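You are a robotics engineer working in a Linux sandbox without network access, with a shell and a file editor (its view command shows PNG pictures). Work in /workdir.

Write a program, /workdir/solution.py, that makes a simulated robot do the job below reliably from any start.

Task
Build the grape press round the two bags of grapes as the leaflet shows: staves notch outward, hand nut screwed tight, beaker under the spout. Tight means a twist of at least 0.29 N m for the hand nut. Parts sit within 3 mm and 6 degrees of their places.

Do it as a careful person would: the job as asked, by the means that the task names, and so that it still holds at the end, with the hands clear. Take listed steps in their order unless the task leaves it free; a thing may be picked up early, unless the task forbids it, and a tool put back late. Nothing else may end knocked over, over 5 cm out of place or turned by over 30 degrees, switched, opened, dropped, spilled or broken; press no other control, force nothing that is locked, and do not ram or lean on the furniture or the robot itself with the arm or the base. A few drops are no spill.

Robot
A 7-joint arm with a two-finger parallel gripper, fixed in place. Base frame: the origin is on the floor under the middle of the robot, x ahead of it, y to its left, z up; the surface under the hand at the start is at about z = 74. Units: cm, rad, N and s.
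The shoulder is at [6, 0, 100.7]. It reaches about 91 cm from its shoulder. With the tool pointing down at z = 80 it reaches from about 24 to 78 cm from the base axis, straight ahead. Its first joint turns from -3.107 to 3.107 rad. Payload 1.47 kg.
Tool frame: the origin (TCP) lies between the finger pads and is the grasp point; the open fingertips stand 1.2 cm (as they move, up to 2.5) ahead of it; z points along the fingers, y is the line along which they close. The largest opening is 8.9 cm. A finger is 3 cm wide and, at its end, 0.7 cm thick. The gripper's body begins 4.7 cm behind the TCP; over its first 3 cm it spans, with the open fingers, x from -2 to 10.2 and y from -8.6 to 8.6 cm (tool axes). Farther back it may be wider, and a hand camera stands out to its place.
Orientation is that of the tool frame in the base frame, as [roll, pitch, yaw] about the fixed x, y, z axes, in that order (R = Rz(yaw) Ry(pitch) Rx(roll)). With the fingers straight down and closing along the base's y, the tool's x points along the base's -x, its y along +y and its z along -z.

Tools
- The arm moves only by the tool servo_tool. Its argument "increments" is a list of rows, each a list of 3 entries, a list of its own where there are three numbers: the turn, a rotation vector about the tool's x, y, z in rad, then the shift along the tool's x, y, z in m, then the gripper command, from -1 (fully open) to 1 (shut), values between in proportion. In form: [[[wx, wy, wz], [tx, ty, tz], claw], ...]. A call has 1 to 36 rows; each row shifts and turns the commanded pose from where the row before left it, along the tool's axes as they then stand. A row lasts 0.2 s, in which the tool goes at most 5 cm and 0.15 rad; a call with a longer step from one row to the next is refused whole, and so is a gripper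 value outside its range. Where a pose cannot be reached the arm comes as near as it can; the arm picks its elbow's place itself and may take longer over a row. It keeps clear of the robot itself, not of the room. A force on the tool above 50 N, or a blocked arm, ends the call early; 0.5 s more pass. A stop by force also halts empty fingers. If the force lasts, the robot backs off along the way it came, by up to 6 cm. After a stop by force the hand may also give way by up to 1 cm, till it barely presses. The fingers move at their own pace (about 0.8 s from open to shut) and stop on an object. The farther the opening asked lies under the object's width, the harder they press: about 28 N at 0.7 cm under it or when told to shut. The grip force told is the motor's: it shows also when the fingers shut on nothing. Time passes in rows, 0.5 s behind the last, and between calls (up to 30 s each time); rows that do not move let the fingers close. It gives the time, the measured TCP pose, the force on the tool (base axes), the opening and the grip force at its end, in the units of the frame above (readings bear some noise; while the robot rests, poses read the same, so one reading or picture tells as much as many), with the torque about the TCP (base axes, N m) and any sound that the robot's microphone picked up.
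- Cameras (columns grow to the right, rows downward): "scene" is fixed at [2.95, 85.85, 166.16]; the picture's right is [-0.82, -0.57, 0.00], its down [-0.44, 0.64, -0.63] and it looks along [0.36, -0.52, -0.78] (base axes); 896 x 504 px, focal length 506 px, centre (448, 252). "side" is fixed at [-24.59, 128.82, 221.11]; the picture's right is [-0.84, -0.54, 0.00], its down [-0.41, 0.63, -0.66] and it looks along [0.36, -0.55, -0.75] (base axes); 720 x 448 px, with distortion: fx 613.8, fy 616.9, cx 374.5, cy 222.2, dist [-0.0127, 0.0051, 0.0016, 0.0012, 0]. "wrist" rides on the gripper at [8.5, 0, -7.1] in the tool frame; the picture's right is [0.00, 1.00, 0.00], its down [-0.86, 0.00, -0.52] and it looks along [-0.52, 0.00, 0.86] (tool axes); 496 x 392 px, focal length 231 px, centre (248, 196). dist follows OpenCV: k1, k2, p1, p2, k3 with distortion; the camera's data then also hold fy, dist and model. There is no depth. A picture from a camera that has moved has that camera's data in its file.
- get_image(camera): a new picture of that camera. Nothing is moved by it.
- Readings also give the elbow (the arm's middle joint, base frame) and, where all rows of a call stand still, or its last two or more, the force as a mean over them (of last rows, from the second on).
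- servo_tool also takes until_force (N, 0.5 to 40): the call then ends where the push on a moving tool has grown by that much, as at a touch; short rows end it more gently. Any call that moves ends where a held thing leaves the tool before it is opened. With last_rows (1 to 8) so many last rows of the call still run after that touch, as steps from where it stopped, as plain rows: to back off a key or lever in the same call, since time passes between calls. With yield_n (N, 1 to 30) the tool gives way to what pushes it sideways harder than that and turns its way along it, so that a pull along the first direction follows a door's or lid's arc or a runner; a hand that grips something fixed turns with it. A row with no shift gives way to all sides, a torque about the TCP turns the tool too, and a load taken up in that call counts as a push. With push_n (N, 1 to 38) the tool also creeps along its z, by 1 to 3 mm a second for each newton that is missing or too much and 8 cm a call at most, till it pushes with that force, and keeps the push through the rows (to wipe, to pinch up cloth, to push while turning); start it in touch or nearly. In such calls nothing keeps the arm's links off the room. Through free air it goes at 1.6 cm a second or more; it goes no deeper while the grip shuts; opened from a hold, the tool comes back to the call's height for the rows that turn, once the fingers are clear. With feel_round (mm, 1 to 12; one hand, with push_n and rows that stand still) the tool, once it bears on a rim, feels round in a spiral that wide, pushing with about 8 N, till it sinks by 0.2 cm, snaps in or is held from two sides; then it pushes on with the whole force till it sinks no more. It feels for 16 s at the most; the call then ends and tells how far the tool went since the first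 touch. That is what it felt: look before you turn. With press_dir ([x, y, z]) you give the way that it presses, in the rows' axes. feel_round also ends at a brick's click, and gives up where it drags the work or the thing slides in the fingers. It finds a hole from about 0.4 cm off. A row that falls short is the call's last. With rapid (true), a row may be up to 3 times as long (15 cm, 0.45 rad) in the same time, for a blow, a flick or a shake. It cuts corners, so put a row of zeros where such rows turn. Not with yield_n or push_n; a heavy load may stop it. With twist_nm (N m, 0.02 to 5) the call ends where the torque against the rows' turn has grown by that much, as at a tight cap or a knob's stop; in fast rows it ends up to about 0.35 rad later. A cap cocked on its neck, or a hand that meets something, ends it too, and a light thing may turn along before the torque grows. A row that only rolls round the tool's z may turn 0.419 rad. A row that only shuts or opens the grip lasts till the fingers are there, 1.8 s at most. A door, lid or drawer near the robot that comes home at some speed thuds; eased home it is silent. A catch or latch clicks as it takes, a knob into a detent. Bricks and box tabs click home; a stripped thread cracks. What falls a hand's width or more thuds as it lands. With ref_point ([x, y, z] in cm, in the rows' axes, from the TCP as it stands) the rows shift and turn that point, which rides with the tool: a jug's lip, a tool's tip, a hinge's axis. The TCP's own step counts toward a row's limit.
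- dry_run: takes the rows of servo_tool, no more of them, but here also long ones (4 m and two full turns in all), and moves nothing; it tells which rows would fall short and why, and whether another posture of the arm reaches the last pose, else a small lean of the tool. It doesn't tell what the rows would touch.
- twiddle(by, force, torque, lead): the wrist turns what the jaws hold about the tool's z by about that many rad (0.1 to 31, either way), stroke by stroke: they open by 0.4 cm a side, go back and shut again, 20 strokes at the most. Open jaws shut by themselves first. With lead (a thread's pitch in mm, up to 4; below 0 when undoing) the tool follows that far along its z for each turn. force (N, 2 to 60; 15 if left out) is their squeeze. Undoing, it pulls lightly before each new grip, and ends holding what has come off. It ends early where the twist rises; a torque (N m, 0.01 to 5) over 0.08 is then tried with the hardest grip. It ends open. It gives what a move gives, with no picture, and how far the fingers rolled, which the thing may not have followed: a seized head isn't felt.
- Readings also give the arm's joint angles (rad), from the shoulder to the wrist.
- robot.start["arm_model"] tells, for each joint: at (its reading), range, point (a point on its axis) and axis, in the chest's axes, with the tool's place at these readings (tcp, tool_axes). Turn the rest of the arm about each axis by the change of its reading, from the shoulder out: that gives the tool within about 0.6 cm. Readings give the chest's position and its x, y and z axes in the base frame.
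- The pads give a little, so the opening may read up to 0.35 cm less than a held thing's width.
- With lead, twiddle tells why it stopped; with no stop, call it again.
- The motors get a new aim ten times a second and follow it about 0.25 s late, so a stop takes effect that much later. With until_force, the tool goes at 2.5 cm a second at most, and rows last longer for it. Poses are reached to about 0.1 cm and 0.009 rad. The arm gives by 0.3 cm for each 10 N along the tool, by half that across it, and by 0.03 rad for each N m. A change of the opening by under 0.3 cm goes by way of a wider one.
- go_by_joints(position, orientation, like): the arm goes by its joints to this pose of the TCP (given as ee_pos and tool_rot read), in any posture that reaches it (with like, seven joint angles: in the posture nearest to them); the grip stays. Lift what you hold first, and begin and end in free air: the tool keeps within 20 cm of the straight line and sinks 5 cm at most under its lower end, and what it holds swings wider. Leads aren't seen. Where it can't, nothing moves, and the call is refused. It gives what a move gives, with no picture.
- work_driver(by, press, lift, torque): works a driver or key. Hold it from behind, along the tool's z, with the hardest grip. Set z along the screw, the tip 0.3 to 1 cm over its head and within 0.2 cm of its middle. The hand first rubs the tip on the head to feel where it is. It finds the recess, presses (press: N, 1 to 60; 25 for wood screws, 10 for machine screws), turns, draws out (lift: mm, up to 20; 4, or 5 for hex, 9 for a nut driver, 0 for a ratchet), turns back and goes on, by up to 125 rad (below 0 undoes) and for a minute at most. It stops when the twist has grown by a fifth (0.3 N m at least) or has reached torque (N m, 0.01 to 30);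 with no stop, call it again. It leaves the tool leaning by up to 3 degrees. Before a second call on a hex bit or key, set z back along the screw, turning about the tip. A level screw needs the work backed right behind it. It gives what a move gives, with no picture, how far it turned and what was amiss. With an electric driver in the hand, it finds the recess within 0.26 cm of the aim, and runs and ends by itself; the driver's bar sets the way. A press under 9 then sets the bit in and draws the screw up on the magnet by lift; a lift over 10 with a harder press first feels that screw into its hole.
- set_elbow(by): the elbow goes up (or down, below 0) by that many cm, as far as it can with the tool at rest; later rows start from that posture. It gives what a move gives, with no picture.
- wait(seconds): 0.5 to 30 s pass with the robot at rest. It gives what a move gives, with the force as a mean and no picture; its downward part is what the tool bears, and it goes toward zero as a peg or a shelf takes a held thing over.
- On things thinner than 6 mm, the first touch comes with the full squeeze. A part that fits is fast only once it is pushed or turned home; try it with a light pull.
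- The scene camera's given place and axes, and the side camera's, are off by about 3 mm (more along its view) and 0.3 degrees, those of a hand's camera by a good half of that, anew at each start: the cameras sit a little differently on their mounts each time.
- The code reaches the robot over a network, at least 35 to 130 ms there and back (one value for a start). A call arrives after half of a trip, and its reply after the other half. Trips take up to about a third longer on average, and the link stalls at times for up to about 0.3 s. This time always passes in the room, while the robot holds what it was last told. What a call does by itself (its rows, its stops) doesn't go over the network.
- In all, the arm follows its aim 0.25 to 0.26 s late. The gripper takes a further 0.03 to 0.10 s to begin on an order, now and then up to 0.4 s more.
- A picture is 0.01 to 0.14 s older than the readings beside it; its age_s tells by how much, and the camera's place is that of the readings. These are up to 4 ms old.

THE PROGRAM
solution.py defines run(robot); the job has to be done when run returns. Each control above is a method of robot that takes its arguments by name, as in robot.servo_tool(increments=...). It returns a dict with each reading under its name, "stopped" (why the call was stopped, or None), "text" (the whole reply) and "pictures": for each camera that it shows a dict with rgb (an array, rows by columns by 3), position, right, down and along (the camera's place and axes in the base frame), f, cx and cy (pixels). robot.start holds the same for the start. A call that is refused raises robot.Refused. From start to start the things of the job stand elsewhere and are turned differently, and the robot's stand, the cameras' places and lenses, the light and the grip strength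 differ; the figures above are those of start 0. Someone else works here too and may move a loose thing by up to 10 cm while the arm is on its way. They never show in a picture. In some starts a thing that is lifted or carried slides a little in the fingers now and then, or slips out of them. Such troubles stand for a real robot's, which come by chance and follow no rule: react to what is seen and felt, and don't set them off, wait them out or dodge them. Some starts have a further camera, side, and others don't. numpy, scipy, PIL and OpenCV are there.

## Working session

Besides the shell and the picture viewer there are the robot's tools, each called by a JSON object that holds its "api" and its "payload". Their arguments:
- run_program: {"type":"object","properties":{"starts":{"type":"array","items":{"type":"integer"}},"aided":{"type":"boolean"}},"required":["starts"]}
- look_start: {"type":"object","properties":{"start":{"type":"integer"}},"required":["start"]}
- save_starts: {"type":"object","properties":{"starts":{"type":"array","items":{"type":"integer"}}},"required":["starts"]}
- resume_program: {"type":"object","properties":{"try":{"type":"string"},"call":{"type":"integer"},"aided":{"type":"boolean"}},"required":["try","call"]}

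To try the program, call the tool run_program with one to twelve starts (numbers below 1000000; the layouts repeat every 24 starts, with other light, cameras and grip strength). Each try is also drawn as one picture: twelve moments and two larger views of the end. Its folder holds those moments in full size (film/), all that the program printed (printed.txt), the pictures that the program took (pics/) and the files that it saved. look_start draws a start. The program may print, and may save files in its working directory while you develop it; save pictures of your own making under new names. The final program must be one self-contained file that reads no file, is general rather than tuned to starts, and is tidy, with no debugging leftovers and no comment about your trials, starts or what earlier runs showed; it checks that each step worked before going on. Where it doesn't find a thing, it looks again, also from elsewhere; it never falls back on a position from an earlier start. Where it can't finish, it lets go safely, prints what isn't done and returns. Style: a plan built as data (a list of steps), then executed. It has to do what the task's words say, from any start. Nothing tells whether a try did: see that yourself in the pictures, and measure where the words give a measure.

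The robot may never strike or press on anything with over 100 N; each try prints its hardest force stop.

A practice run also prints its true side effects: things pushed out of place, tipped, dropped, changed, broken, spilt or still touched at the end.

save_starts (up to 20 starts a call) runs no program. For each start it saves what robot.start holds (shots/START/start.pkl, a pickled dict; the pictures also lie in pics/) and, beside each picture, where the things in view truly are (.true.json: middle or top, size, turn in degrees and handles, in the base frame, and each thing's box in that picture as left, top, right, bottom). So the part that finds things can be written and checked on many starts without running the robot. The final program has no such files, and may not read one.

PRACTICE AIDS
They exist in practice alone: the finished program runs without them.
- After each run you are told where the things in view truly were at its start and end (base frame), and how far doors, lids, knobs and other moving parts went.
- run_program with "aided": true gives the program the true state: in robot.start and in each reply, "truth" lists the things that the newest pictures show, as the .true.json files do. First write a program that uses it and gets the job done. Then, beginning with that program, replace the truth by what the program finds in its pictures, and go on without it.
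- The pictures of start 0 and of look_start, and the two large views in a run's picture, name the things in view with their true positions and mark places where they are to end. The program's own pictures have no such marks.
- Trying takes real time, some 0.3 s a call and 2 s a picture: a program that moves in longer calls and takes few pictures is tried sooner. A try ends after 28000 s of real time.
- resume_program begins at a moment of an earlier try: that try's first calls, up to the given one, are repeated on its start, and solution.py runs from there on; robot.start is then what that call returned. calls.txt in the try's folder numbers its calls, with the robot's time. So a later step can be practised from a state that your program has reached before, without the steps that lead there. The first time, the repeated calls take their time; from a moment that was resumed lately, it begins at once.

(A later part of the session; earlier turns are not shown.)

```bash
cd /workdir/dev && cat src/a_geom.py src/b_models.py src/bb_kinds.py
```

```text
"""Builds the grape press round the two bags of grapes, in the order of the leaflet.

Every part has a small solid model. Its pose is found by laying the model's edges over
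pictures from the hand camera: before it is gripped, while it is held and after it is placed.
Units are cm, rad, N and s; a pose is a 4 x 4 matrix in the robot's base frame.
"""
from copy import copy
from dataclasses import dataclass, field
from functools import cache, cached_property
from itertools import product

import cv2
import numpy as np
from numpy import pi
from numpy.linalg import inv, norm
from scipy.spatial import ConvexHull, KDTree
from scipy.spatial.transform import Rotation

# ---------------------------------------------------------------- poses and solids


def shift(x=0.0, y=0.0, z=0.0):
    pose = np.eye(4)
    pose[:3, 3] = x, y, z
    return pose


def turn(x=0.0, y=0.0, z=0.0):
    """The pose of a rotation vector."""
    pose = np.eye(4)
    pose[:3, :3] = cv2.Rodrigues(np.array([x, y, z], float))[0]
    return pose


def screw(six):
    """The pose of a shift (three numbers) and a rotation vector (three more)."""
    return shift(*six[:3]) @ turn(*six[3:])


def unscrew(pose):
    return np.r_[pose[:3, 3], Rotation.from_matrix(pose[:3, :3]).as_rotvec()]


def moved(pose, points):
    return np.asarray(points, float) @ pose[:3, :3].T + pose[:3, 3]


def unit(vectors):
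    return vectors / np.maximum(norm(vectors, axis=-1, keepdims=True), 1e-9)


def wrap(angle):
    return (angle + pi) % (2 * pi) - pi


def bearing(vector):
    return np.arctan2(vector[1], vector[0])


def apart(a, b):
    """The distance and the angle between two poses."""
    six = unscrew(inv(a) @ b)
    return norm(six[:3]), norm(six[3:])


def circle(radius, count=32, phase=0.0):
    angles = phase + np.arange(count) * 2 * pi / count
    return np.c_[radius * np.cos(angles), radius * np.sin(angles)]


def octagon(apothem):
    return circle(apothem / np.cos(pi / 8), 8, -pi / 8)


def rectangle(x0, x1, y0, y1):
    return np.array([[x0, y0], [x1, y0], [x1, y1], [x0, y1]], float)


def segment(radius, cut, count):
    """The part of a circle beyond the line y = cut."""
    first = np.arcsin(cut / radius)
    angles = np.linspace(first, pi - first, count + 1)
    return radius * np.c_[np.cos(angles), np.sin(angles)]


def level(outline, *heights):
    """The corners of an outline at each of some heights."""
    return np.vstack([np.c_[outline, np.full(len(outline), z)] for z in heights])


def box(x0, x1, y0, y1, z0, z1):
    return level(rectangle(x0, x1, y0, y1), z0, z1)


def faces_of(corners):
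    """The planes of the convex hull, as outward normal and offset."""
    planes = ConvexHull(corners).equations
    same = np.abs(planes[:, None] - planes).max(axis=2) < 1e-4
    return planes[~np.tril(same, -1).any(axis=1)]


def edges_of(corners):
    """The hull's edges, each as its two ends and the normals of its two faces."""
    planes = faces_of(corners)
    on = np.abs(corners @ planes[:, :3].T + planes[:, 3]) < 1e-4
    shared = np.triu(on.T.astype(int) @ on, 1)
    return [(*corners[on[:, i] & on[:, j]], planes[i, :3], planes[j, :3])
            for i, j in zip(*np.nonzero(shared == 2))]


def outline(points, normal=(0, 0, 1), closed=True):
    """Edges that lie in a face, such as the rim of a hole."""
    normal = np.array(normal, float)
    edges = [(a, b, normal, normal) for a, b in zip(points, np.roll(points, -1, axis=0))]
    return edges if closed else edges[:-1]


def along_edges(edges, step):
    """Cuts edges into short stretches. Gives their middles, spans and the normals beside them."""
    rows = []
    for a, b, left, right in edges:
        count = max(1, round(norm(b - a) / step))
        rows += [(a + (b - a) * (i + 0.5) / count, (b - a) / count, left, right) for i in range(count)]
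    return np.reshape(rows, (-1, 4, 3)).swapaxes(0, 1)


class Shape:
    """A union of convex solids, with sample points along the edges that a camera may see.

    The edges are those of `solids` and the `lines`; `bulk` only takes up room.
    A `rounded` shape shows nothing but its outline.
    """

    def __init__(self, solids=(), lines=(), bulk=(), step=0.4, rounded=False):
        self.solids = [*solids, *bulk]
        self.corners = np.vstack(self.solids)
        self.radius = norm(self.corners, axis=1).max()
        self.low, self.high = self.corners.min(axis=0), self.corners.max(axis=0)
        self.middle = (self.low + self.high) / 2
        planes = [faces_of(solid) for solid in self.solids]
        self.planes = np.vstack(planes).astype(np.float32)
        self.starts = np.cumsum([0] + [len(p) for p in planes[:-1]])
        edges = [*lines, *(edge for solid in solids for edge in edges_of(solid))]
        self.points, self.spans, self.left, self.right = along_edges(edges, step)
        bend = np.sum(self.left * self.right, axis=1)
        self.sharp = ((bend < 0.6) & (not rounded)) | (bend > 0.99999)

    @cached_property
    def frame(self):
        """Points on all corners and edges: where two shapes meet, one's frame is in the other."""
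        edges = [edge for solid in self.solids for edge in edges_of(solid)]
        return np.vstack([self.corners, along_edges(edges, 0.8)[0]])

    @cached_property
    def core(self):
        """Points spread evenly through the inside."""
        points = np.random.default_rng(0).uniform(self.low, self.high, (6000, 3))
        depth = -self.distance(points)
        return points[depth > min(0.25, 0.4 * np.median(depth[depth > 0]))]

    def over_planes(self, points):
        return np.float32(points) @ self.planes[:, :3].T + self.planes[:, 3]

    def distance(self, points):
        """About how far points lie outside the shape; below zero inside it."""
        return np.maximum.reduceat(self.over_planes(points), self.starts, axis=1).min(axis=1)

    def hides(self, points, eye, margin):
        """Which points the shape, grown by a margin, hides from the eye."""
        here, there = self.over_planes(points) - margin, self.over_planes(eye) - margin
        with np.errstate(divide="ignore", invalid="ignore"):
            crossing = here / (here - there)
        enter = np.where(here > 0, np.where(there > 0, 2, crossing), 0)
        leave = np.where((here <= 0) & (there > 0), crossing, 1)
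        return (np.maximum.reduceat(enter, self.starts, axis=1)
                < np.minimum.reduceat(leave, self.starts, axis=1)).any(axis=1)

    def seen_from(self, eye):
        """The numbers of the edge points that show from the eye."""
        sight = eye - self.points
        left, right = np.sum(sight * self.left, axis=1) > 0, np.sum(sight * self.right, axis=1) > 0
        chosen = np.flatnonzero((left != right) | (self.sharp & left))
        return chosen[~self.hides(self.points[chosen], eye, -0.02)]


@dataclass(eq=False)
class Body:
    shape: Shape
    pose: np.ndarray

    @property
    def middle(self):
        return moved(self.pose, self.shape.middle)

    @property
    def lowest(self):
        return (self.shape.corners @ self.pose[2, :3]).min() + self.pose[2, 3]


def gap(body, others, enough=1.0):
    """The distance from a body to the nearest of the others, counted up to `enough`."""
    for other in others:
        if norm(body.pose[:3, 3] - other.pose[:3, 3]) > body.shape.radius + other.shape.radius + enough:
            continue
        for a, b in ((body, other), (other, body)):
            points = moved(inv(b.pose) @ a.pose, a.shape.frame)
            reach = (b.shape.high - b.shape.low) / 2 + max(enough, 0)
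            near = (np.abs(points - b.shape.middle) < reach).all(axis=1)
            if near.any():
                enough = min(enough, b.shape.distance(points[near]).min())
    return enough


# ---------------------------------------------------------------- models of the things

TABLE = 74.0
BOARD = 1.1
DOWN = np.diag([1.0, -1, -1, 1])


def drum(radius, *heights, count=32):
    return level(circle(radius, count), *heights)


def ring_shape(radius, hole, height):
    return Shape([drum(radius, 0, height)], outline(drum(hole, height, count=16))
                 + outline(drum(hole, 0, count=16), (0, 0, -1)))


def press_shape():
    """The base of the press. Its origin is on the table under the spindle, x toward the spout."""
    rims = [circle(radius, 24, pi / 24) for radius in (8.3, 7.93)]
    lines = outline(level(octagon(6.29), 9.2)) + outline(level(octagon(4.66), 9.16))
    lines += outline(level(rectangle(-8.78, 14.39, -8.59, 8.59), BOARD))
    lines += outline(drum(0.48, 21.03, count=12))
    for rim in rims:
        lines += outline(level(rim, 8.82), closed=False)
    lines += outline(drum(2.93, BOARD + 0.42) + [11.3, 0, 0])
    strokes = [[[8.1, side * 1.11, 8.82], [10.3, side * 1.11, 7.74]] for side in (-1, 1)]
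    bulk = [box(-8.8, 14.4, -8.6, 8.6, 0, BOARD), drum(4.6, 0, 1.8, count=12), drum(3.2, 0, 7, count=8),
            level(rims[0], 6.9, 7.3), box(-4.7, 4.7, -0.58, 0.58, 7, 8.75),
            np.vstack([drum(0.6, 7, 20.85, count=12), drum(0.48, 21.03, count=12)]),
            np.vstack([box(7.9, 8, -1.1, 1.1, 6.9, 8.8), box(10.3, 10.4, -1.1, 1.1, 6.9, 7.7)])]
    for k in range(8):
        spin = turn(z=k * pi / 4)
        strokes += [moved(spin, [[x, -1.6, z], [x, 1.6, z]]) for x, z in ((5.91, 9.2), (4.98, 9.16))]
        strokes += [moved(spin, [[5, y, 9.16], [5.8, y, 9.16]]) for y in (-1.73, 1.73)]
        bulk.append(moved(spin, level(np.vstack([octagon(6.29)[:2], octagon(4.68)[:2]]), 7, 9.16)))
        bulk.append(moved(spin, level(np.vstack([rims[0][:4], rims[1][:4:3]]), 7, 8.82)))
    for stroke in strokes:
        lines += outline(np.array(stroke), closed=False)
    return Shape(lines=lines, bulk=bulk, step=0.5)


def rack_shape():
    """The rack on its board. Its origin is on the table amid the eight pockets."""
    rails, lines = [], outline(level(rectangle(-13, 13, -6.3, 23.6), BOARD))
    for y in (-3.1, 3.1):
        rails += [box(-12, 12, y + side * 0.56, y + side * 1.29, BOARD, 3.3) for side in (-1, 1)]
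        for x, half in product((-6.2, 0, 6.2), (0.59, 1.29)):
            lines += outline(level(rectangle(x - half, x + half, y - 0.56, y + 0.56), 3.3))[1::2]
    return Shape(rails, lines, [box(-13, 13, -6.3, 23.6, 0, BOARD)], step=0.8)


def leaflet_shape():
    lean = turn(x=1.06)
    sheet = moved(lean, level(rectangle(-21, 21, 0.8, 30.6), 0))
    return Shape(lines=outline(sheet, lean[:3, 2]), bulk=[np.vstack([sheet, sheet * [1, 1, 0]])], step=1)


def bag_shape():
    plan = segment(4.48, 0.67, 10) - [0, 2.575]
    return Shape([np.vstack([level(0.9 * plan - [0, 0.03], 0, 5.8), level(plan, 0.43, 5.37)])], rounded=True)


def stave_shape():
    """A stave, upright, with its notch toward -y."""
    tenon = np.vstack([box(-1.7, 1.7, -0.15, 0.45, 7.2, 8.75), level(rectangle(-1.7, 1.7, 0.11, 0.45), 9.2)])
    return Shape([box(-1.7, 1.7, -0.45, 0.45, 0, 7.2), tenon], step=0.25)


def hoop_shape():
    wall = level(np.vstack([octagon(6)[:2], octagon(5.72)[:2]]), 0, 1.6)
    walls = [moved(turn(z=k * pi / 4), wall) for k in range(8)]
    lines = [edge for solid in walls for edge in edges_of(solid) if norm(edge[1] - edge[0]) > 3]
    return Shape([box(side * 6, side * 8.4, -0.56, 0.56, 0, 1.6) for side in (-1, 1)], lines, walls)


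def nut_shape():
    lobes = np.vstack([tip + circle(0.9, 18, bearing(tip) - pi / 6)[:4] for tip in circle(1.66, 6)])
    knob = np.vstack([level(0.95 * lobes, 1.0, 2.6), level(lobes, 1.25, 2.35)])
    return Shape([knob, drum(1.3, 0, 1.0, count=20)], outline(drum(0.64, 2.6, count=16))
                 + outline(drum(0.64, 0, count=16), (0, 0, -1)))


def fingertip(opening):
    """How far the fingertips stand ahead of the TCP."""
    return np.sqrt(5.5 ** 2 - (opening / 2 - 0.9) ** 2) - 2.99


@cache
def hand_shape(opening):
    """The gripper with its camera and the wrist, in the tool frame."""
    pad, tip = opening / 2, fingertip(opening)
    finger = [box(-1.5, 1.5, pad, pad + 0.7, tip - 2.2, tip),
              box(-1.6, 1.6, pad, pad + 1.15, tip - 4, tip - 2.1),
              np.vstack([box(-1.6, 1.6, pad + 0.4, pad + 1.7, tip - 5.1, tip - 4),
                         box(-1.6, 1.6, 1.3, 2.7, -8, -7)]),
              np.vstack([box(-1, 1, pad + 1, pad + 1.7, tip - 4.6, tip - 4),
                         box(-1, 1, pad + 2, pad + 3.3, tip - 6.7, tip - 5.6), box(-1, 1, 3, 4.8, -9.5, -9)])]
    body = [box(-2, 2, -5.2, 5.2, -7.7, -4.7),
            np.vstack([level(rectangle(-2, 2, -5.2, 5.2), -7.7), box(-3.8, 3.8, -4.6, 4.6, -15, -11)]),
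            box(-6, -3, -2.2, 2.2, -13.6, -9), drum(5, -30, -15, count=8),
            box(7.2, 11.2, -2.2, 2.2, -10.3, -6.2),
            np.vstack([box(3, 4, -0.6, 0.6, -13.8, -12), box(8, 9, -0.6, 0.6, -10, -8.3)])]
    return Shape(bulk=finger + [solid * [1, -1, 1] for solid in finger] + body)


PRESS, RACK, LEAFLET = press_shape(), rack_shape(), leaflet_shape()
BOWL = Shape(bulk=PRESS.solids[1:])
TRAY = Shape([box(-13, 13, -15, 15, 0, BOARD)], step=1)
BALL = Shape(bulk=[np.vstack([drum(6.5, -2.7, 2.7, count=8), drum(2.7, -6.5, 6.5, count=8)])])

# The bench that the press is fixed to, in the press's frame: its front edge and the walls.
BENCH_FRONT, SIDE_WALL, BACK_WALL = -23.0, 67.0, 54.0


# ---------------------------------------------------------------- the kinds of parts

@dataclass
class Pinch:
    """Two opposite faces for the pads. The frame lies between them; they span its x and z."""
    frame: np.ndarray
    width: float
    length: float
    height: float
    cost: float = 0.0


@dataclass(eq=False)
class Kind:
    """A kind of part. It looks the same after 1 / `folds` of a turn and, if `flips`, upside down.

    `hue` gives the middle and the spread of its colour; `downs` the ways it may lie once fallen.
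    """
    name: str
    shape: Shape
    hue: tuple
    pinches: list
    folds: int = 1
    flips: bool = False
    downs: tuple = ()

    @cached_property
    def twins(self):
        height = shift(z=self.shape.middle[2])
        sides = [np.eye(4), height @ turn(y=pi) @ inv(height)][:1 + self.flips]
        return np.array([side @ turn(z=2 * pi * k / self.folds) for side in sides for k in range(self.folds)])

    def nearest_twin(self, pose, goal):
        """The same pose, told in the way that is nearest to a goal."""
        twins = pose @ self.twins
        pose = twins[np.einsum("nij,ij->n", twins[:, :3, :3], goal[:3, :3]).argmax()]
        if self.folds > 2:
            pose = pose @ turn(z=bearing(goal[:3, 0] @ pose[:3, :3]))
        return pose

    def resting(self, down):
        """The pose in which a direction of the part points down and it lies on the origin."""
        pose = np.eye(4)
        pose[:3, :3] = Rotation.align_vectors([[0, 0, -1]], [unit(np.array(down, float))])[0].as_matrix()
        return shift(*-moved(pose, self.shape.middle)[:2], -Body(self.shape, pose).lowest) @ pose

    @cached_property
    def rests(self):
        return [self.resting(down) for down in ((0, 0, -1), *self.downs)]

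    @cached_property
    def grips(self):
        """The ways to hold it: tool poses in its frame, with their widths and costs."""
        rows = [row for pinch in self.pinches for quarter in range(4) for row in self.grips_of(pinch, quarter)]
        return [np.array(column) for column in zip(*rows)]

    def grips_of(self, pinch, quarter):
        """The grips on a pinch from one of its four sides. A large patch near the weight is cheap."""
        frame = pinch.frame @ turn(y=quarter * pi / 2)
        wide, top = np.roll([pinch.length / 2, pinch.height / 2], quarter)
        steps = np.linspace(-0.95, 0.95, 20)
        face = np.array([(x * wide, 0, z * top) for x in steps for z in steps])
        points = moved(inv(frame), self.shape.frame)
        ledges = points[(np.abs(points[:, 1]) > pinch.width / 2 + 0.1) & (points[:, 2] < 0.01 - top), 2]
        bottom = ledges.max(initial=points[:, 2].min())
        weight = moved(inv(frame), self.shape.core.mean(axis=0))
        floors = {max(top - depth, bottom + min(0.1 * (top - bottom) + 0.08, 0.25)) for depth in (1.2, 1.8, 2.5, 3.2)}
        for floor, offset, lean in product(floors, np.linspace(-1, 1, 19) * (wide + 1.2), np.arange(-4, 5) * pi / 12):
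            height = floor + 1.5 * abs(np.sin(lean))
            tips = shift(offset - np.tan(lean) * (top - height) / 2, 0, height) @ turn(y=lean) @ DOWN
            x, _, z = moved(inv(tips), face).T
            touched = (np.abs(x) < 1.5) & (z < 0) & (z > -3.6)
            area = touched.mean() * 4 * wide * top
            if area > 0.35:
                patch = face[touched]
                lever = abs(patch[:, 0].mean() - weight[0]) / norm(patch.std(axis=0))
                cost = pinch.cost + 1.5 / area + 0.1 * lever + 0.4 * abs(x[touched].mean())
                for side in (0, pi):
                    yield frame @ tips @ shift(z=-fingertip(pinch.width - 0.3)) @ turn(z=side), pinch.width, cost


GREY, WOOD = (0.1, -0.08, 0.2, 0.2), (0.38, -0.53, 0.22, 0.25)
ENDWISE = turn(z=pi / 2)
BEAKER = Kind("beaker", Shape([np.vstack([drum(2.52, 0), drum(2.61, 4.6)])], outline(drum(2.32, 4.6))),
              (0.13, -0.12, 0.25, 0.28), [Pinch(shift(z=2.3), 5.2, 1, 4.6)], 24, downs=((1, 0, 0), (0, 0, 1)))
BAG = Kind("bag", bag_shape(), (0.36, 0.05, 0.33, 0.19),
           [Pinch(shift(z=2.9), 3.8, 3.2, 5), Pinch(shift(0, -0.3, 2.9) @ turn(x=pi / 2), 5.8, 5, 2.8),
            *(Pinch(shift(0, -2.575, 2.9) @ turn(z=side * 1.1) @ shift(side * 1.34, 0.44), 8.1, 1, 5, 2)
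              for side in (-1, 1))],
           flips=True, downs=((0, -1, 0), (0, 1, 0)))
STAVE = Kind("stave", stave_shape(), WOOD,
             [Pinch(shift(0, 0.15, 8.15), 0.6, 3.4, 1.5), Pinch(shift(z=4.6) @ ENDWISE, 3.4, 0.9, 9.2, 2)],
             downs=((0, 1, 0), (0, -1, 0), (1, 0, 0), (-1, 0, 0)))
HOOP = Kind("hoop", hoop_shape(), GREY,
            [Pinch(shift(7.2, 0, 0.8), 1.12, 2.4, 1.6),
             *(Pinch(turn(z=k * pi / 4) @ shift(0, 5.86, 0.8), 0.28, 3, 1.6) for k in (-1, 0, 1))], 2, True)
PLATE = Kind("plate", Shape([level(segment(4.85, 0.66, 12) - [0, 2.6], 0, 1.2),
                             box(-3.08, 3.08, -0.6, 0.6, 1.2, 2.6)]), WOOD,
             [Pinch(shift(z=1.9), 1.2, 6.16, 1.4), Pinch(shift(z=1.9) @ ENDWISE, 6.16, 1.2, 1.4)],
             downs=((0, -1, 0), (0, 1.4, 1.65), (0, -1.4, 1.34)))
BLOCK = Kind("block", Shape([box(-3.9, 3.9, -1, 1, 0, 2.2)]), (0.2, -0.39, 0.2, 0.22),
             [Pinch(shift(z=1.1), 2, 7.8, 2.2), Pinch(shift(z=1.1) @ ENDWISE, 7.8, 2, 2.2)], 2, True, ((0, 1, 0),))
DISC = Kind("disc", ring_shape(2.78, 0.68, 1.2), GREY, [Pinch(shift(z=0.6), 5.56, 1, 1.2)], 24, True)
WASHER = Kind("washer", ring_shape(1.5, 0.67, 0.6), (0.3, -0.9, 0.27, 0.42),
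              [Pinch(shift(z=0.3), 3, 1, 0.6)], 24, True)
NUT = Kind("hand nut", nut_shape(), (1.25, -0.14, 0.7, 0.3), [Pinch(shift(z=1.8), 4.6, 2, 1.4)], 6,
           downs=((0, 0, 1), (0, 0.64, -0.77)))
```

```bash
cd /workdir/dev && cat src/c_vision.py src/d_search.py
```

```text
# ---------------------------------------------------------------- laying models over pictures


def camera_pose(picture):
    pose = shift(*picture["position"])
    axes = np.array([picture["right"], picture["down"], picture["along"]]).T
    pose[:3, :3] = Rotation.from_matrix(axes).as_matrix()
    return pose


class View:
    """A picture with its camera. `hand` is the gripper as it stands in that picture."""

    def __init__(self, picture, pose, hand=None):
        self.rgb, self.pose, self.hand = picture["rgb"], pose, hand
        self.focal = picture["f"]
        self.centre = np.array([picture["cx"], picture["cy"]]) - 0.5
        self.size = np.array(self.rgb.shape[1::-1])
        self.smooth = cv2.GaussianBlur(np.float32(self.rgb), (0, 0), 0.6)
        tone = 24 * np.sqrt(self.smooth + 16)
        self.slope_x = cv2.Scharr(tone, cv2.CV_32F, 1, 0, scale=1 / 32)
        self.slope_y = cv2.Scharr(tone, cv2.CV_32F, 0, 1, scale=1 / 32)
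        self.free = np.zeros(self.rgb.shape[:2], np.uint8)
        self.free[3:-3, 3:-3] = 1
        self.edge_maps = {}
        if hand:
            covered = self.cover(hand)
            self.free[cv2.dilate(covered, np.ones((7, 7), np.uint8)) > 0] = 0

    @property
    def eye(self):
        return self.pose[:3, 3]

    def project(self, points):
        local = (points - self.eye) @ self.pose[:3, :3]
        return self.centre + self.focal * local[..., :2] / np.maximum(local[..., 2:], 0.05)

    def on_plane(self, pixels, height):
        """Where the rays of some pixels meet a level plane."""
        pixels = np.atleast_2d(pixels)
        rays = np.c_[(pixels - self.centre) / self.focal, np.ones(len(pixels))] @ self.pose[:3, :3].T
        return self.eye + rays * (height - self.eye[2]) / np.minimum(rays[:, 2:], -0.01)

    def cells(self, pixels):
        """Row and column of pixels, kept inside the picture."""
        whole = np.clip(pixels + 0.5, 0, self.size - 1).astype(np.int32)
        return whole[..., 1], whole[..., 0]

    def shows(self, points):
        return self.free[self.cells(self.project(points))] > 0

    def cover(self, body):
        """The mask of the pixels that a body covers."""
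        mask = np.zeros(self.rgb.shape[:2], np.uint8)
        for solid in body.shape.solids:
            corners = moved(body.pose, solid)
            if ((corners - self.eye) @ self.pose[:3, 2]).min() > 1:
                cv2.fillConvexPoly(mask, cv2.convexHull(np.int32(np.round(self.project(corners)))), 1)
        return mask

    def without(self, bodies):
        """The same view with some bodies blanked out."""
        view = copy(self)
        view.ridges, view.free, view.edge_maps = self.ridges, self.free.copy(), {}
        for body in bodies:
            view.free[self.cover(body) > 0] = 0
        return view

    def visible(self, shape, pose, others=()):
        """The numbers of a shape's edge points that this view should show."""
        chosen = shape.seen_from(moved(inv(pose), self.eye))
        chosen = chosen[self.shows(moved(pose, shape.points[chosen]))]
        sight = unit(pose[:3, 3] - self.eye)
        for other in others:
            aside = norm(np.cross(sight, other.pose[:3, 3] - self.eye))
            if aside < shape.radius + other.shape.radius:
                back = inv(other.pose)
                points = moved(back @ pose, shape.points[chosen])
                chosen = chosen[~other.shape.hides(points, moved(back, self.eye), -0.08)]
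        return chosen

    @cached_property
    def hues(self):
        """The logarithms of red and blue over green."""
        return np.log((self.smooth[..., ::2] + 8) / (self.smooth[..., 1:2] + 8))

    @cached_property
    def ridges(self):
        """For each of eight slants, how distinct (0 to 1) an edge of that slant is at each pixel."""
        layers = []
        for slant in np.arange(8) * pi / 8:
            nx, ny = float(-np.sin(slant)), float(np.cos(slant))
            slope = self.slope_x * nx + self.slope_y * ny
            layers.append(np.sqrt(cv2.transform(slope * slope, np.ones((1, 3)))))
        ridges = []
        for k, across in enumerate(layers):
            step = 2.5 * np.array([-np.sin(k * pi / 8), np.cos(k * pi / 8)])
            sides = [cv2.warpAffine(across, np.c_[np.eye(2), side * step], tuple(self.size)) for side in (-1, 1)]
            rise = np.maximum(across - np.maximum((sides[0] + sides[1]) / 2, 2 * layers[k - 4]), 0)
            ridges.append(np.uint8(255 * rise ** 2 / (rise ** 2 + 5.0 ** 2)) * self.free)
        return np.array(ridges)

    def edge_map(self, blur):
        """The ridges, spread over some pixels. It is zero only where the picture shows nothing."""
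        if blur not in self.edge_maps:
            layers = []
            for layer in self.ridges:
                best = np.maximum(layer, 1)
                for k in range(1, blur + 1):
                    layer = cv2.dilate(layer, cv2.getStructuringElement(k % 2, (3, 3)))
                    best = np.maximum(best, cv2.convertScaleAbs(layer, alpha=1 - (k / (blur + 0.7)) ** 2))
                layers.append(best * self.free)
            self.edge_maps[blur] = np.array(layers)
        return self.edge_maps[blur]

    def find_edges(self, points, spans, reach):
        """Seeks an edge within `reach` pixels across each stretch of a model's edge.

        Gives where it is, its normal, how distinct it is (0 to 1) and the stretch's length.
        """
        pixels = self.project(points)
        along = self.project(points + spans / 2) - self.project(points - spans / 2)
        normals = unit(along) @ [[0, 1], [-1, 0]]
        offsets = np.arange(-reach - 2.5, reach + 2.6, 0.5)
        grid = np.float32(pixels[:, None] + offsets[:, None] * normals[:, None])
        sx, sy = (cv2.remap(s, grid, None, cv2.INTER_CUBIC) for s in (self.slope_x, self.slope_y))
        nx, ny = np.float32(normals.T[:, :, None, None])
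        across, askew = norm(sx * nx + sy * ny, axis=2), norm(sx * ny - sy * nx, axis=2)
        peak, before, after = across[:, 5:-5], across[:, 4:-6], across[:, 6:-4]
        rise = peak - np.maximum(np.minimum(across[:, :-10], across[:, 10:]), 1.5 * askew[:, 5:-5])
        rise = np.maximum(rise, 0) * ((peak >= before) & (peak > after))
        quality = rise ** 2 / (rise ** 2 + 4.0 ** 2)
        merit = rise / (rise + 12) * np.exp(-0.5 * (offsets[5:-5] / (0.8 * reach)) ** 2)
        best = np.arange(len(points)), merit.argmax(axis=1)
        bend = np.maximum(2 * peak[best] - before[best] - after[best], 1e-6)
        offset = offsets[5:-5][best[1]] + np.clip(0.25 * (after[best] - before[best]) / bend, -0.25, 0.25)
        return pixels + offset[:, None] * normals, normals, quality[best], norm(along, axis=1)

    def misfit(self, points, found, normals):
        """How far points lie from their edges in pixels, and its slope as each point moves."""
        local = (points - self.eye) @ self.pose[:3, :3]
        depth = np.maximum(local[:, 2:], 0.05)
        slope = np.c_[normals, -np.sum(normals * local[:, :2] / depth, axis=1)] * self.focal / depth
        return np.sum((self.project(points) - found) * normals, axis=1), slope @ self.pose[:3, :3].T


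def slopes_in(frame, points, slope):
    """The slopes of a misfit as its points are shifted and turned along a frame's axes."""
    local = slope @ frame[:3, :3]
    return np.c_[local, np.cross(moved(inv(frame), points), local)]


def match_edges(view, shape, pose, chosen, reach):
    points = shape.points[chosen]
    found, normals, quality, length = view.find_edges(
        moved(pose, points), shape.spans[chosen] @ pose[:3, :3].T, reach)
    return points, found, normals, quality, np.minimum(length / 4, 1)


def fit(shape, pose, views, reaches=(5, 3, 2, 1.5), others=(), leeway=(1, 1, 1, 0.3, 0.3, 0.3),
        frame=None):
    """Moves a pose till the shape's edges lie on those of the pictures.

    `leeway` tells how far the pose may be off, along and about the axes of `frame`.
    """
    frame = shift(*pose[:3, 3]) if frame is None else frame
    first, in_frame, stiffness = frame, inv(frame) @ pose, np.diag(1 / np.square(leeway))
    for reach in reaches:
        chosen = [(view, view.visible(shape, pose, others)) for view in views]
        matches = [(view, *match_edges(view, shape, pose, c, reach)) for view, c in chosen if len(c)]
        for spread in (0.6 * reach, 0.4 * reach, 0.3 * reach):
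            normal, pull = stiffness.copy(), stiffness @ unscrew(inv(first) @ frame)
            for view, points, found, normals, quality, share in matches:
                points = moved(pose, points)
                error, slope = view.misfit(points, found, normals)
                rows = slopes_in(frame, points, slope)
                weight = quality * share / (1 + (error / spread) ** 2) ** 2 / (0.5 * reach) ** 2
                normal += rows.T @ (rows * weight[:, None])
                pull += rows.T @ (weight * error)
            frame = frame @ screw(-np.linalg.solve(normal, pull))
            pose = frame @ in_frame
    return pose


def support(shape, pose, views, others=()):
    """The share of the shape's visible edges that the pictures bear out, all slants counting alike."""
    borne, total = 0.0, 1.0
    for view in views:
        chosen = view.visible(shape, pose, others)
        if len(chosen):
            points, found, normals, quality, share = match_edges(view, shape, pose, chosen, 2)
            error = view.misfit(moved(pose, points), found, normals)[0]
            blur = np.hypot(0.9, 0.06 * view.focal / norm(pose[:3, 3] - view.eye))
            good = share * quality * np.exp(-0.5 * (error / blur) ** 2)
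            borne += abs(np.linalg.det(normals.T * good @ normals)) ** 0.5
            total += abs(np.linalg.det(normals.T * share @ normals)) ** 0.5
    return borne / total


# ---------------------------------------------------------------- searching pictures for a shape

SIGHTS = np.array([[np.cos(up) * np.cos(a), np.cos(up) * np.sin(a), np.sin(up)]
                   for up in np.radians(np.arange(-80, 81, 20))
                   for a in np.linspace(0, 2 * pi, round(4 + 14 * np.cos(up)), endpoint=False) + 0.1])


@cache
def sketches(shape):
    """For each line of sight, both ends of some short stretches of the edges that show."""
    table = []
    for sight in SIGHTS:
        seen = shape.seen_from(shape.middle + 35 * sight)
        seen = seen if len(seen) else np.arange(len(shape.points))
        run = np.cumsum(norm(np.cross(shape.spans[seen], sight), axis=1))
        seen = seen[np.searchsorted(run, (np.arange(48) + 0.5) / 48 * run[-1])]
        table.append(np.vstack([shape.points[seen], shape.points[seen] + 0.2 * unit(shape.spans[seen])]))
    return np.float32(table).swapaxes(1, 2).copy()


def likeness(shape, poses, views, blur):
    """A quick score for many poses: how well edges within `blur` pixels match their sketches."""
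    score, count = np.zeros(len(poses)), np.zeros(len(poses))
    middles = poses[:, :3, :3] @ shape.middle + poses[:, :3, 3]
    for view in views:
        shown = np.flatnonzero(view.shows(middles) & (norm(middles - view.eye, axis=1) < 0.26 * view.focal))
        for first in range(0, len(shown), 4000):
            some = shown[first:first + 4000]
            local = np.float32(inv(view.pose) @ poses[some])
            sight = np.einsum("ni,nij->nj", view.eye - middles[some], poses[some, :3, :3])
            ends = local[:, :3, :3] @ sketches(shape)[(sight @ SIGHTS.T).argmax(axis=1)] + local[:, :3, 3:]
            u, v = (ends[:, k] / ends[:, 2] * view.focal + float(view.centre[k] + 0.5) for k in (0, 1))
            slant = np.int32(np.arctan2(v[:, 48:] - v[:, :48], u[:, 48:] - u[:, :48]) * (8 / pi) + 8.5) & 7
            found = view.edge_map(blur)[slant, np.int32(np.clip(v[:, :48], 0, view.size[1] - 1)),
                                        np.int32(np.clip(u[:, :48], 0, view.size[0] - 1))]
            score[some] += found.sum(axis=1) / 255
            count[some] += np.count_nonzero(found, axis=1)
    return score / (count + 12)


def scatter(spots, rests, yaws):
    """All poses made of a spot, a way to rest and a turn about the upright."""
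    stances = np.array([turn(z=yaw) @ rest for rest in rests for yaw in yaws])
    poses = np.tile(stances, (len(spots), 1, 1))
    poses[:, :3, 3] += np.repeat(spots, len(stances), axis=0)
    return poses


def leaders(shape, poses, scores, count, spacing):
    """The best poses that differ from each other."""
    order = np.argsort(-scores)[:3000]
    marks = poses[order, :3, :3] @ np.array([shape.low, shape.high]).T + poses[order, :3, 3:]
    marks, chosen = marks.reshape(-1, 6), []
    while len(order) and len(chosen) < count:
        chosen.append(order[0])
        far = norm(marks - marks[0], axis=1) > spacing
        order, marks = order[far], marks[far]
    return poses[chosen]


def search(shape, poses, views, count=6, blur=5, stray=(0.5, 0.5, 0.4, 0.1, 0.1, 0.1)):
    """Picks the likeliest of some rough poses and betters each by trying others around it."""
    random = np.random.default_rng(0)
    poses = leaders(shape, poses, likeness(shape, poses, views, blur), 6 * count, 2.5)
    for size, blur in ((1, blur), (0.7, 3), (0.45, 2), (0.3, 2)):
        six = random.normal(size=(len(poses), 70, 6)) * stray * size
        six[:, 0] = 0
        tries = np.repeat(poses[:, None], 70, axis=1)
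        spins = Rotation.from_rotvec(six[..., 3:].reshape(-1, 3)).as_matrix().reshape(-1, 70, 3, 3)
        turned = spins @ tries[..., :3, :3]
        tries[..., :3, 3] += six[..., :3] + (tries[..., :3, :3] - turned) @ shape.middle
        tries[..., :3, :3] = turned
        scores = likeness(shape, tries.reshape(-1, 4, 4), views, blur).reshape(-1, 70)
        poses = tries[np.arange(len(poses)), scores.argmax(axis=1)]
    return leaders(shape, poses, scores.max(axis=1), count, 2.0)


def lattice(middle, half, step, heights=(TABLE,)):
    steps = np.arange(-half, half + step / 2, step)
    return np.array([(middle[0] + x, middle[1] + y, z) for x, y, z in product(steps, steps, heights)])


def red_patch(view):
    """Where the largest red patch lies at the height of the press's bowl, and its area in cm2."""
    red, green, blue = np.moveaxis(view.smooth, 2, 0)
    mask = np.uint8((red > 1.9 * green + 10) & (red > 1.6 * blue) & (green < 1.4 * blue + 12)) * view.free
    mask = cv2.morphologyEx(mask, cv2.MORPH_CLOSE, np.ones((7, 7), np.uint8))
    count, _, stats, middles = cv2.connectedComponentsWithStats(mask)
    if count < 2:
        return None, 0
    largest = 1 + stats[1:, 4].argmax()
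    place = view.on_plane(middles[largest], TABLE + 7.5)[0]
    return place, stats[largest, 4] * (norm(place - view.eye) / view.focal) ** 2


def calibrate(shape, pose, views):
    """Fits a standing shape's pose together with how the hand camera sits on its mount."""
    stiffness = 1 / np.square([1, 1, 0.01, 3e-4, 3e-4, 0.3] + [0.2] * 3 + [0.004] * 3)
    total = np.zeros(12)
    for reach in (4, 3, 3, 2, 2, 1.5, 1.5, 1, 1, 1):
        normal, pull = np.diag(stiffness), stiffness * total
        for view in views:
            points, found, normals, quality, share = match_edges(view, shape, pose, view.visible(shape, pose), reach)
            points = moved(pose, points)
            error, slope = view.misfit(points, found, normals)
            rows = np.c_[slopes_in(pose, points, slope), -slopes_in(view.pose, points, slope)]
            weight = quality * share / (1 + (2 * error / reach) ** 2)
            normal += rows.T @ (rows * weight[:, None])
            pull += rows.T @ (weight * error)
        step = -np.linalg.solve(normal, pull)
        total += step
        pose = pose @ screw(step[:6])
        for view in views:
            view.pose = view.pose @ screw(step[6:])
    return pose
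```

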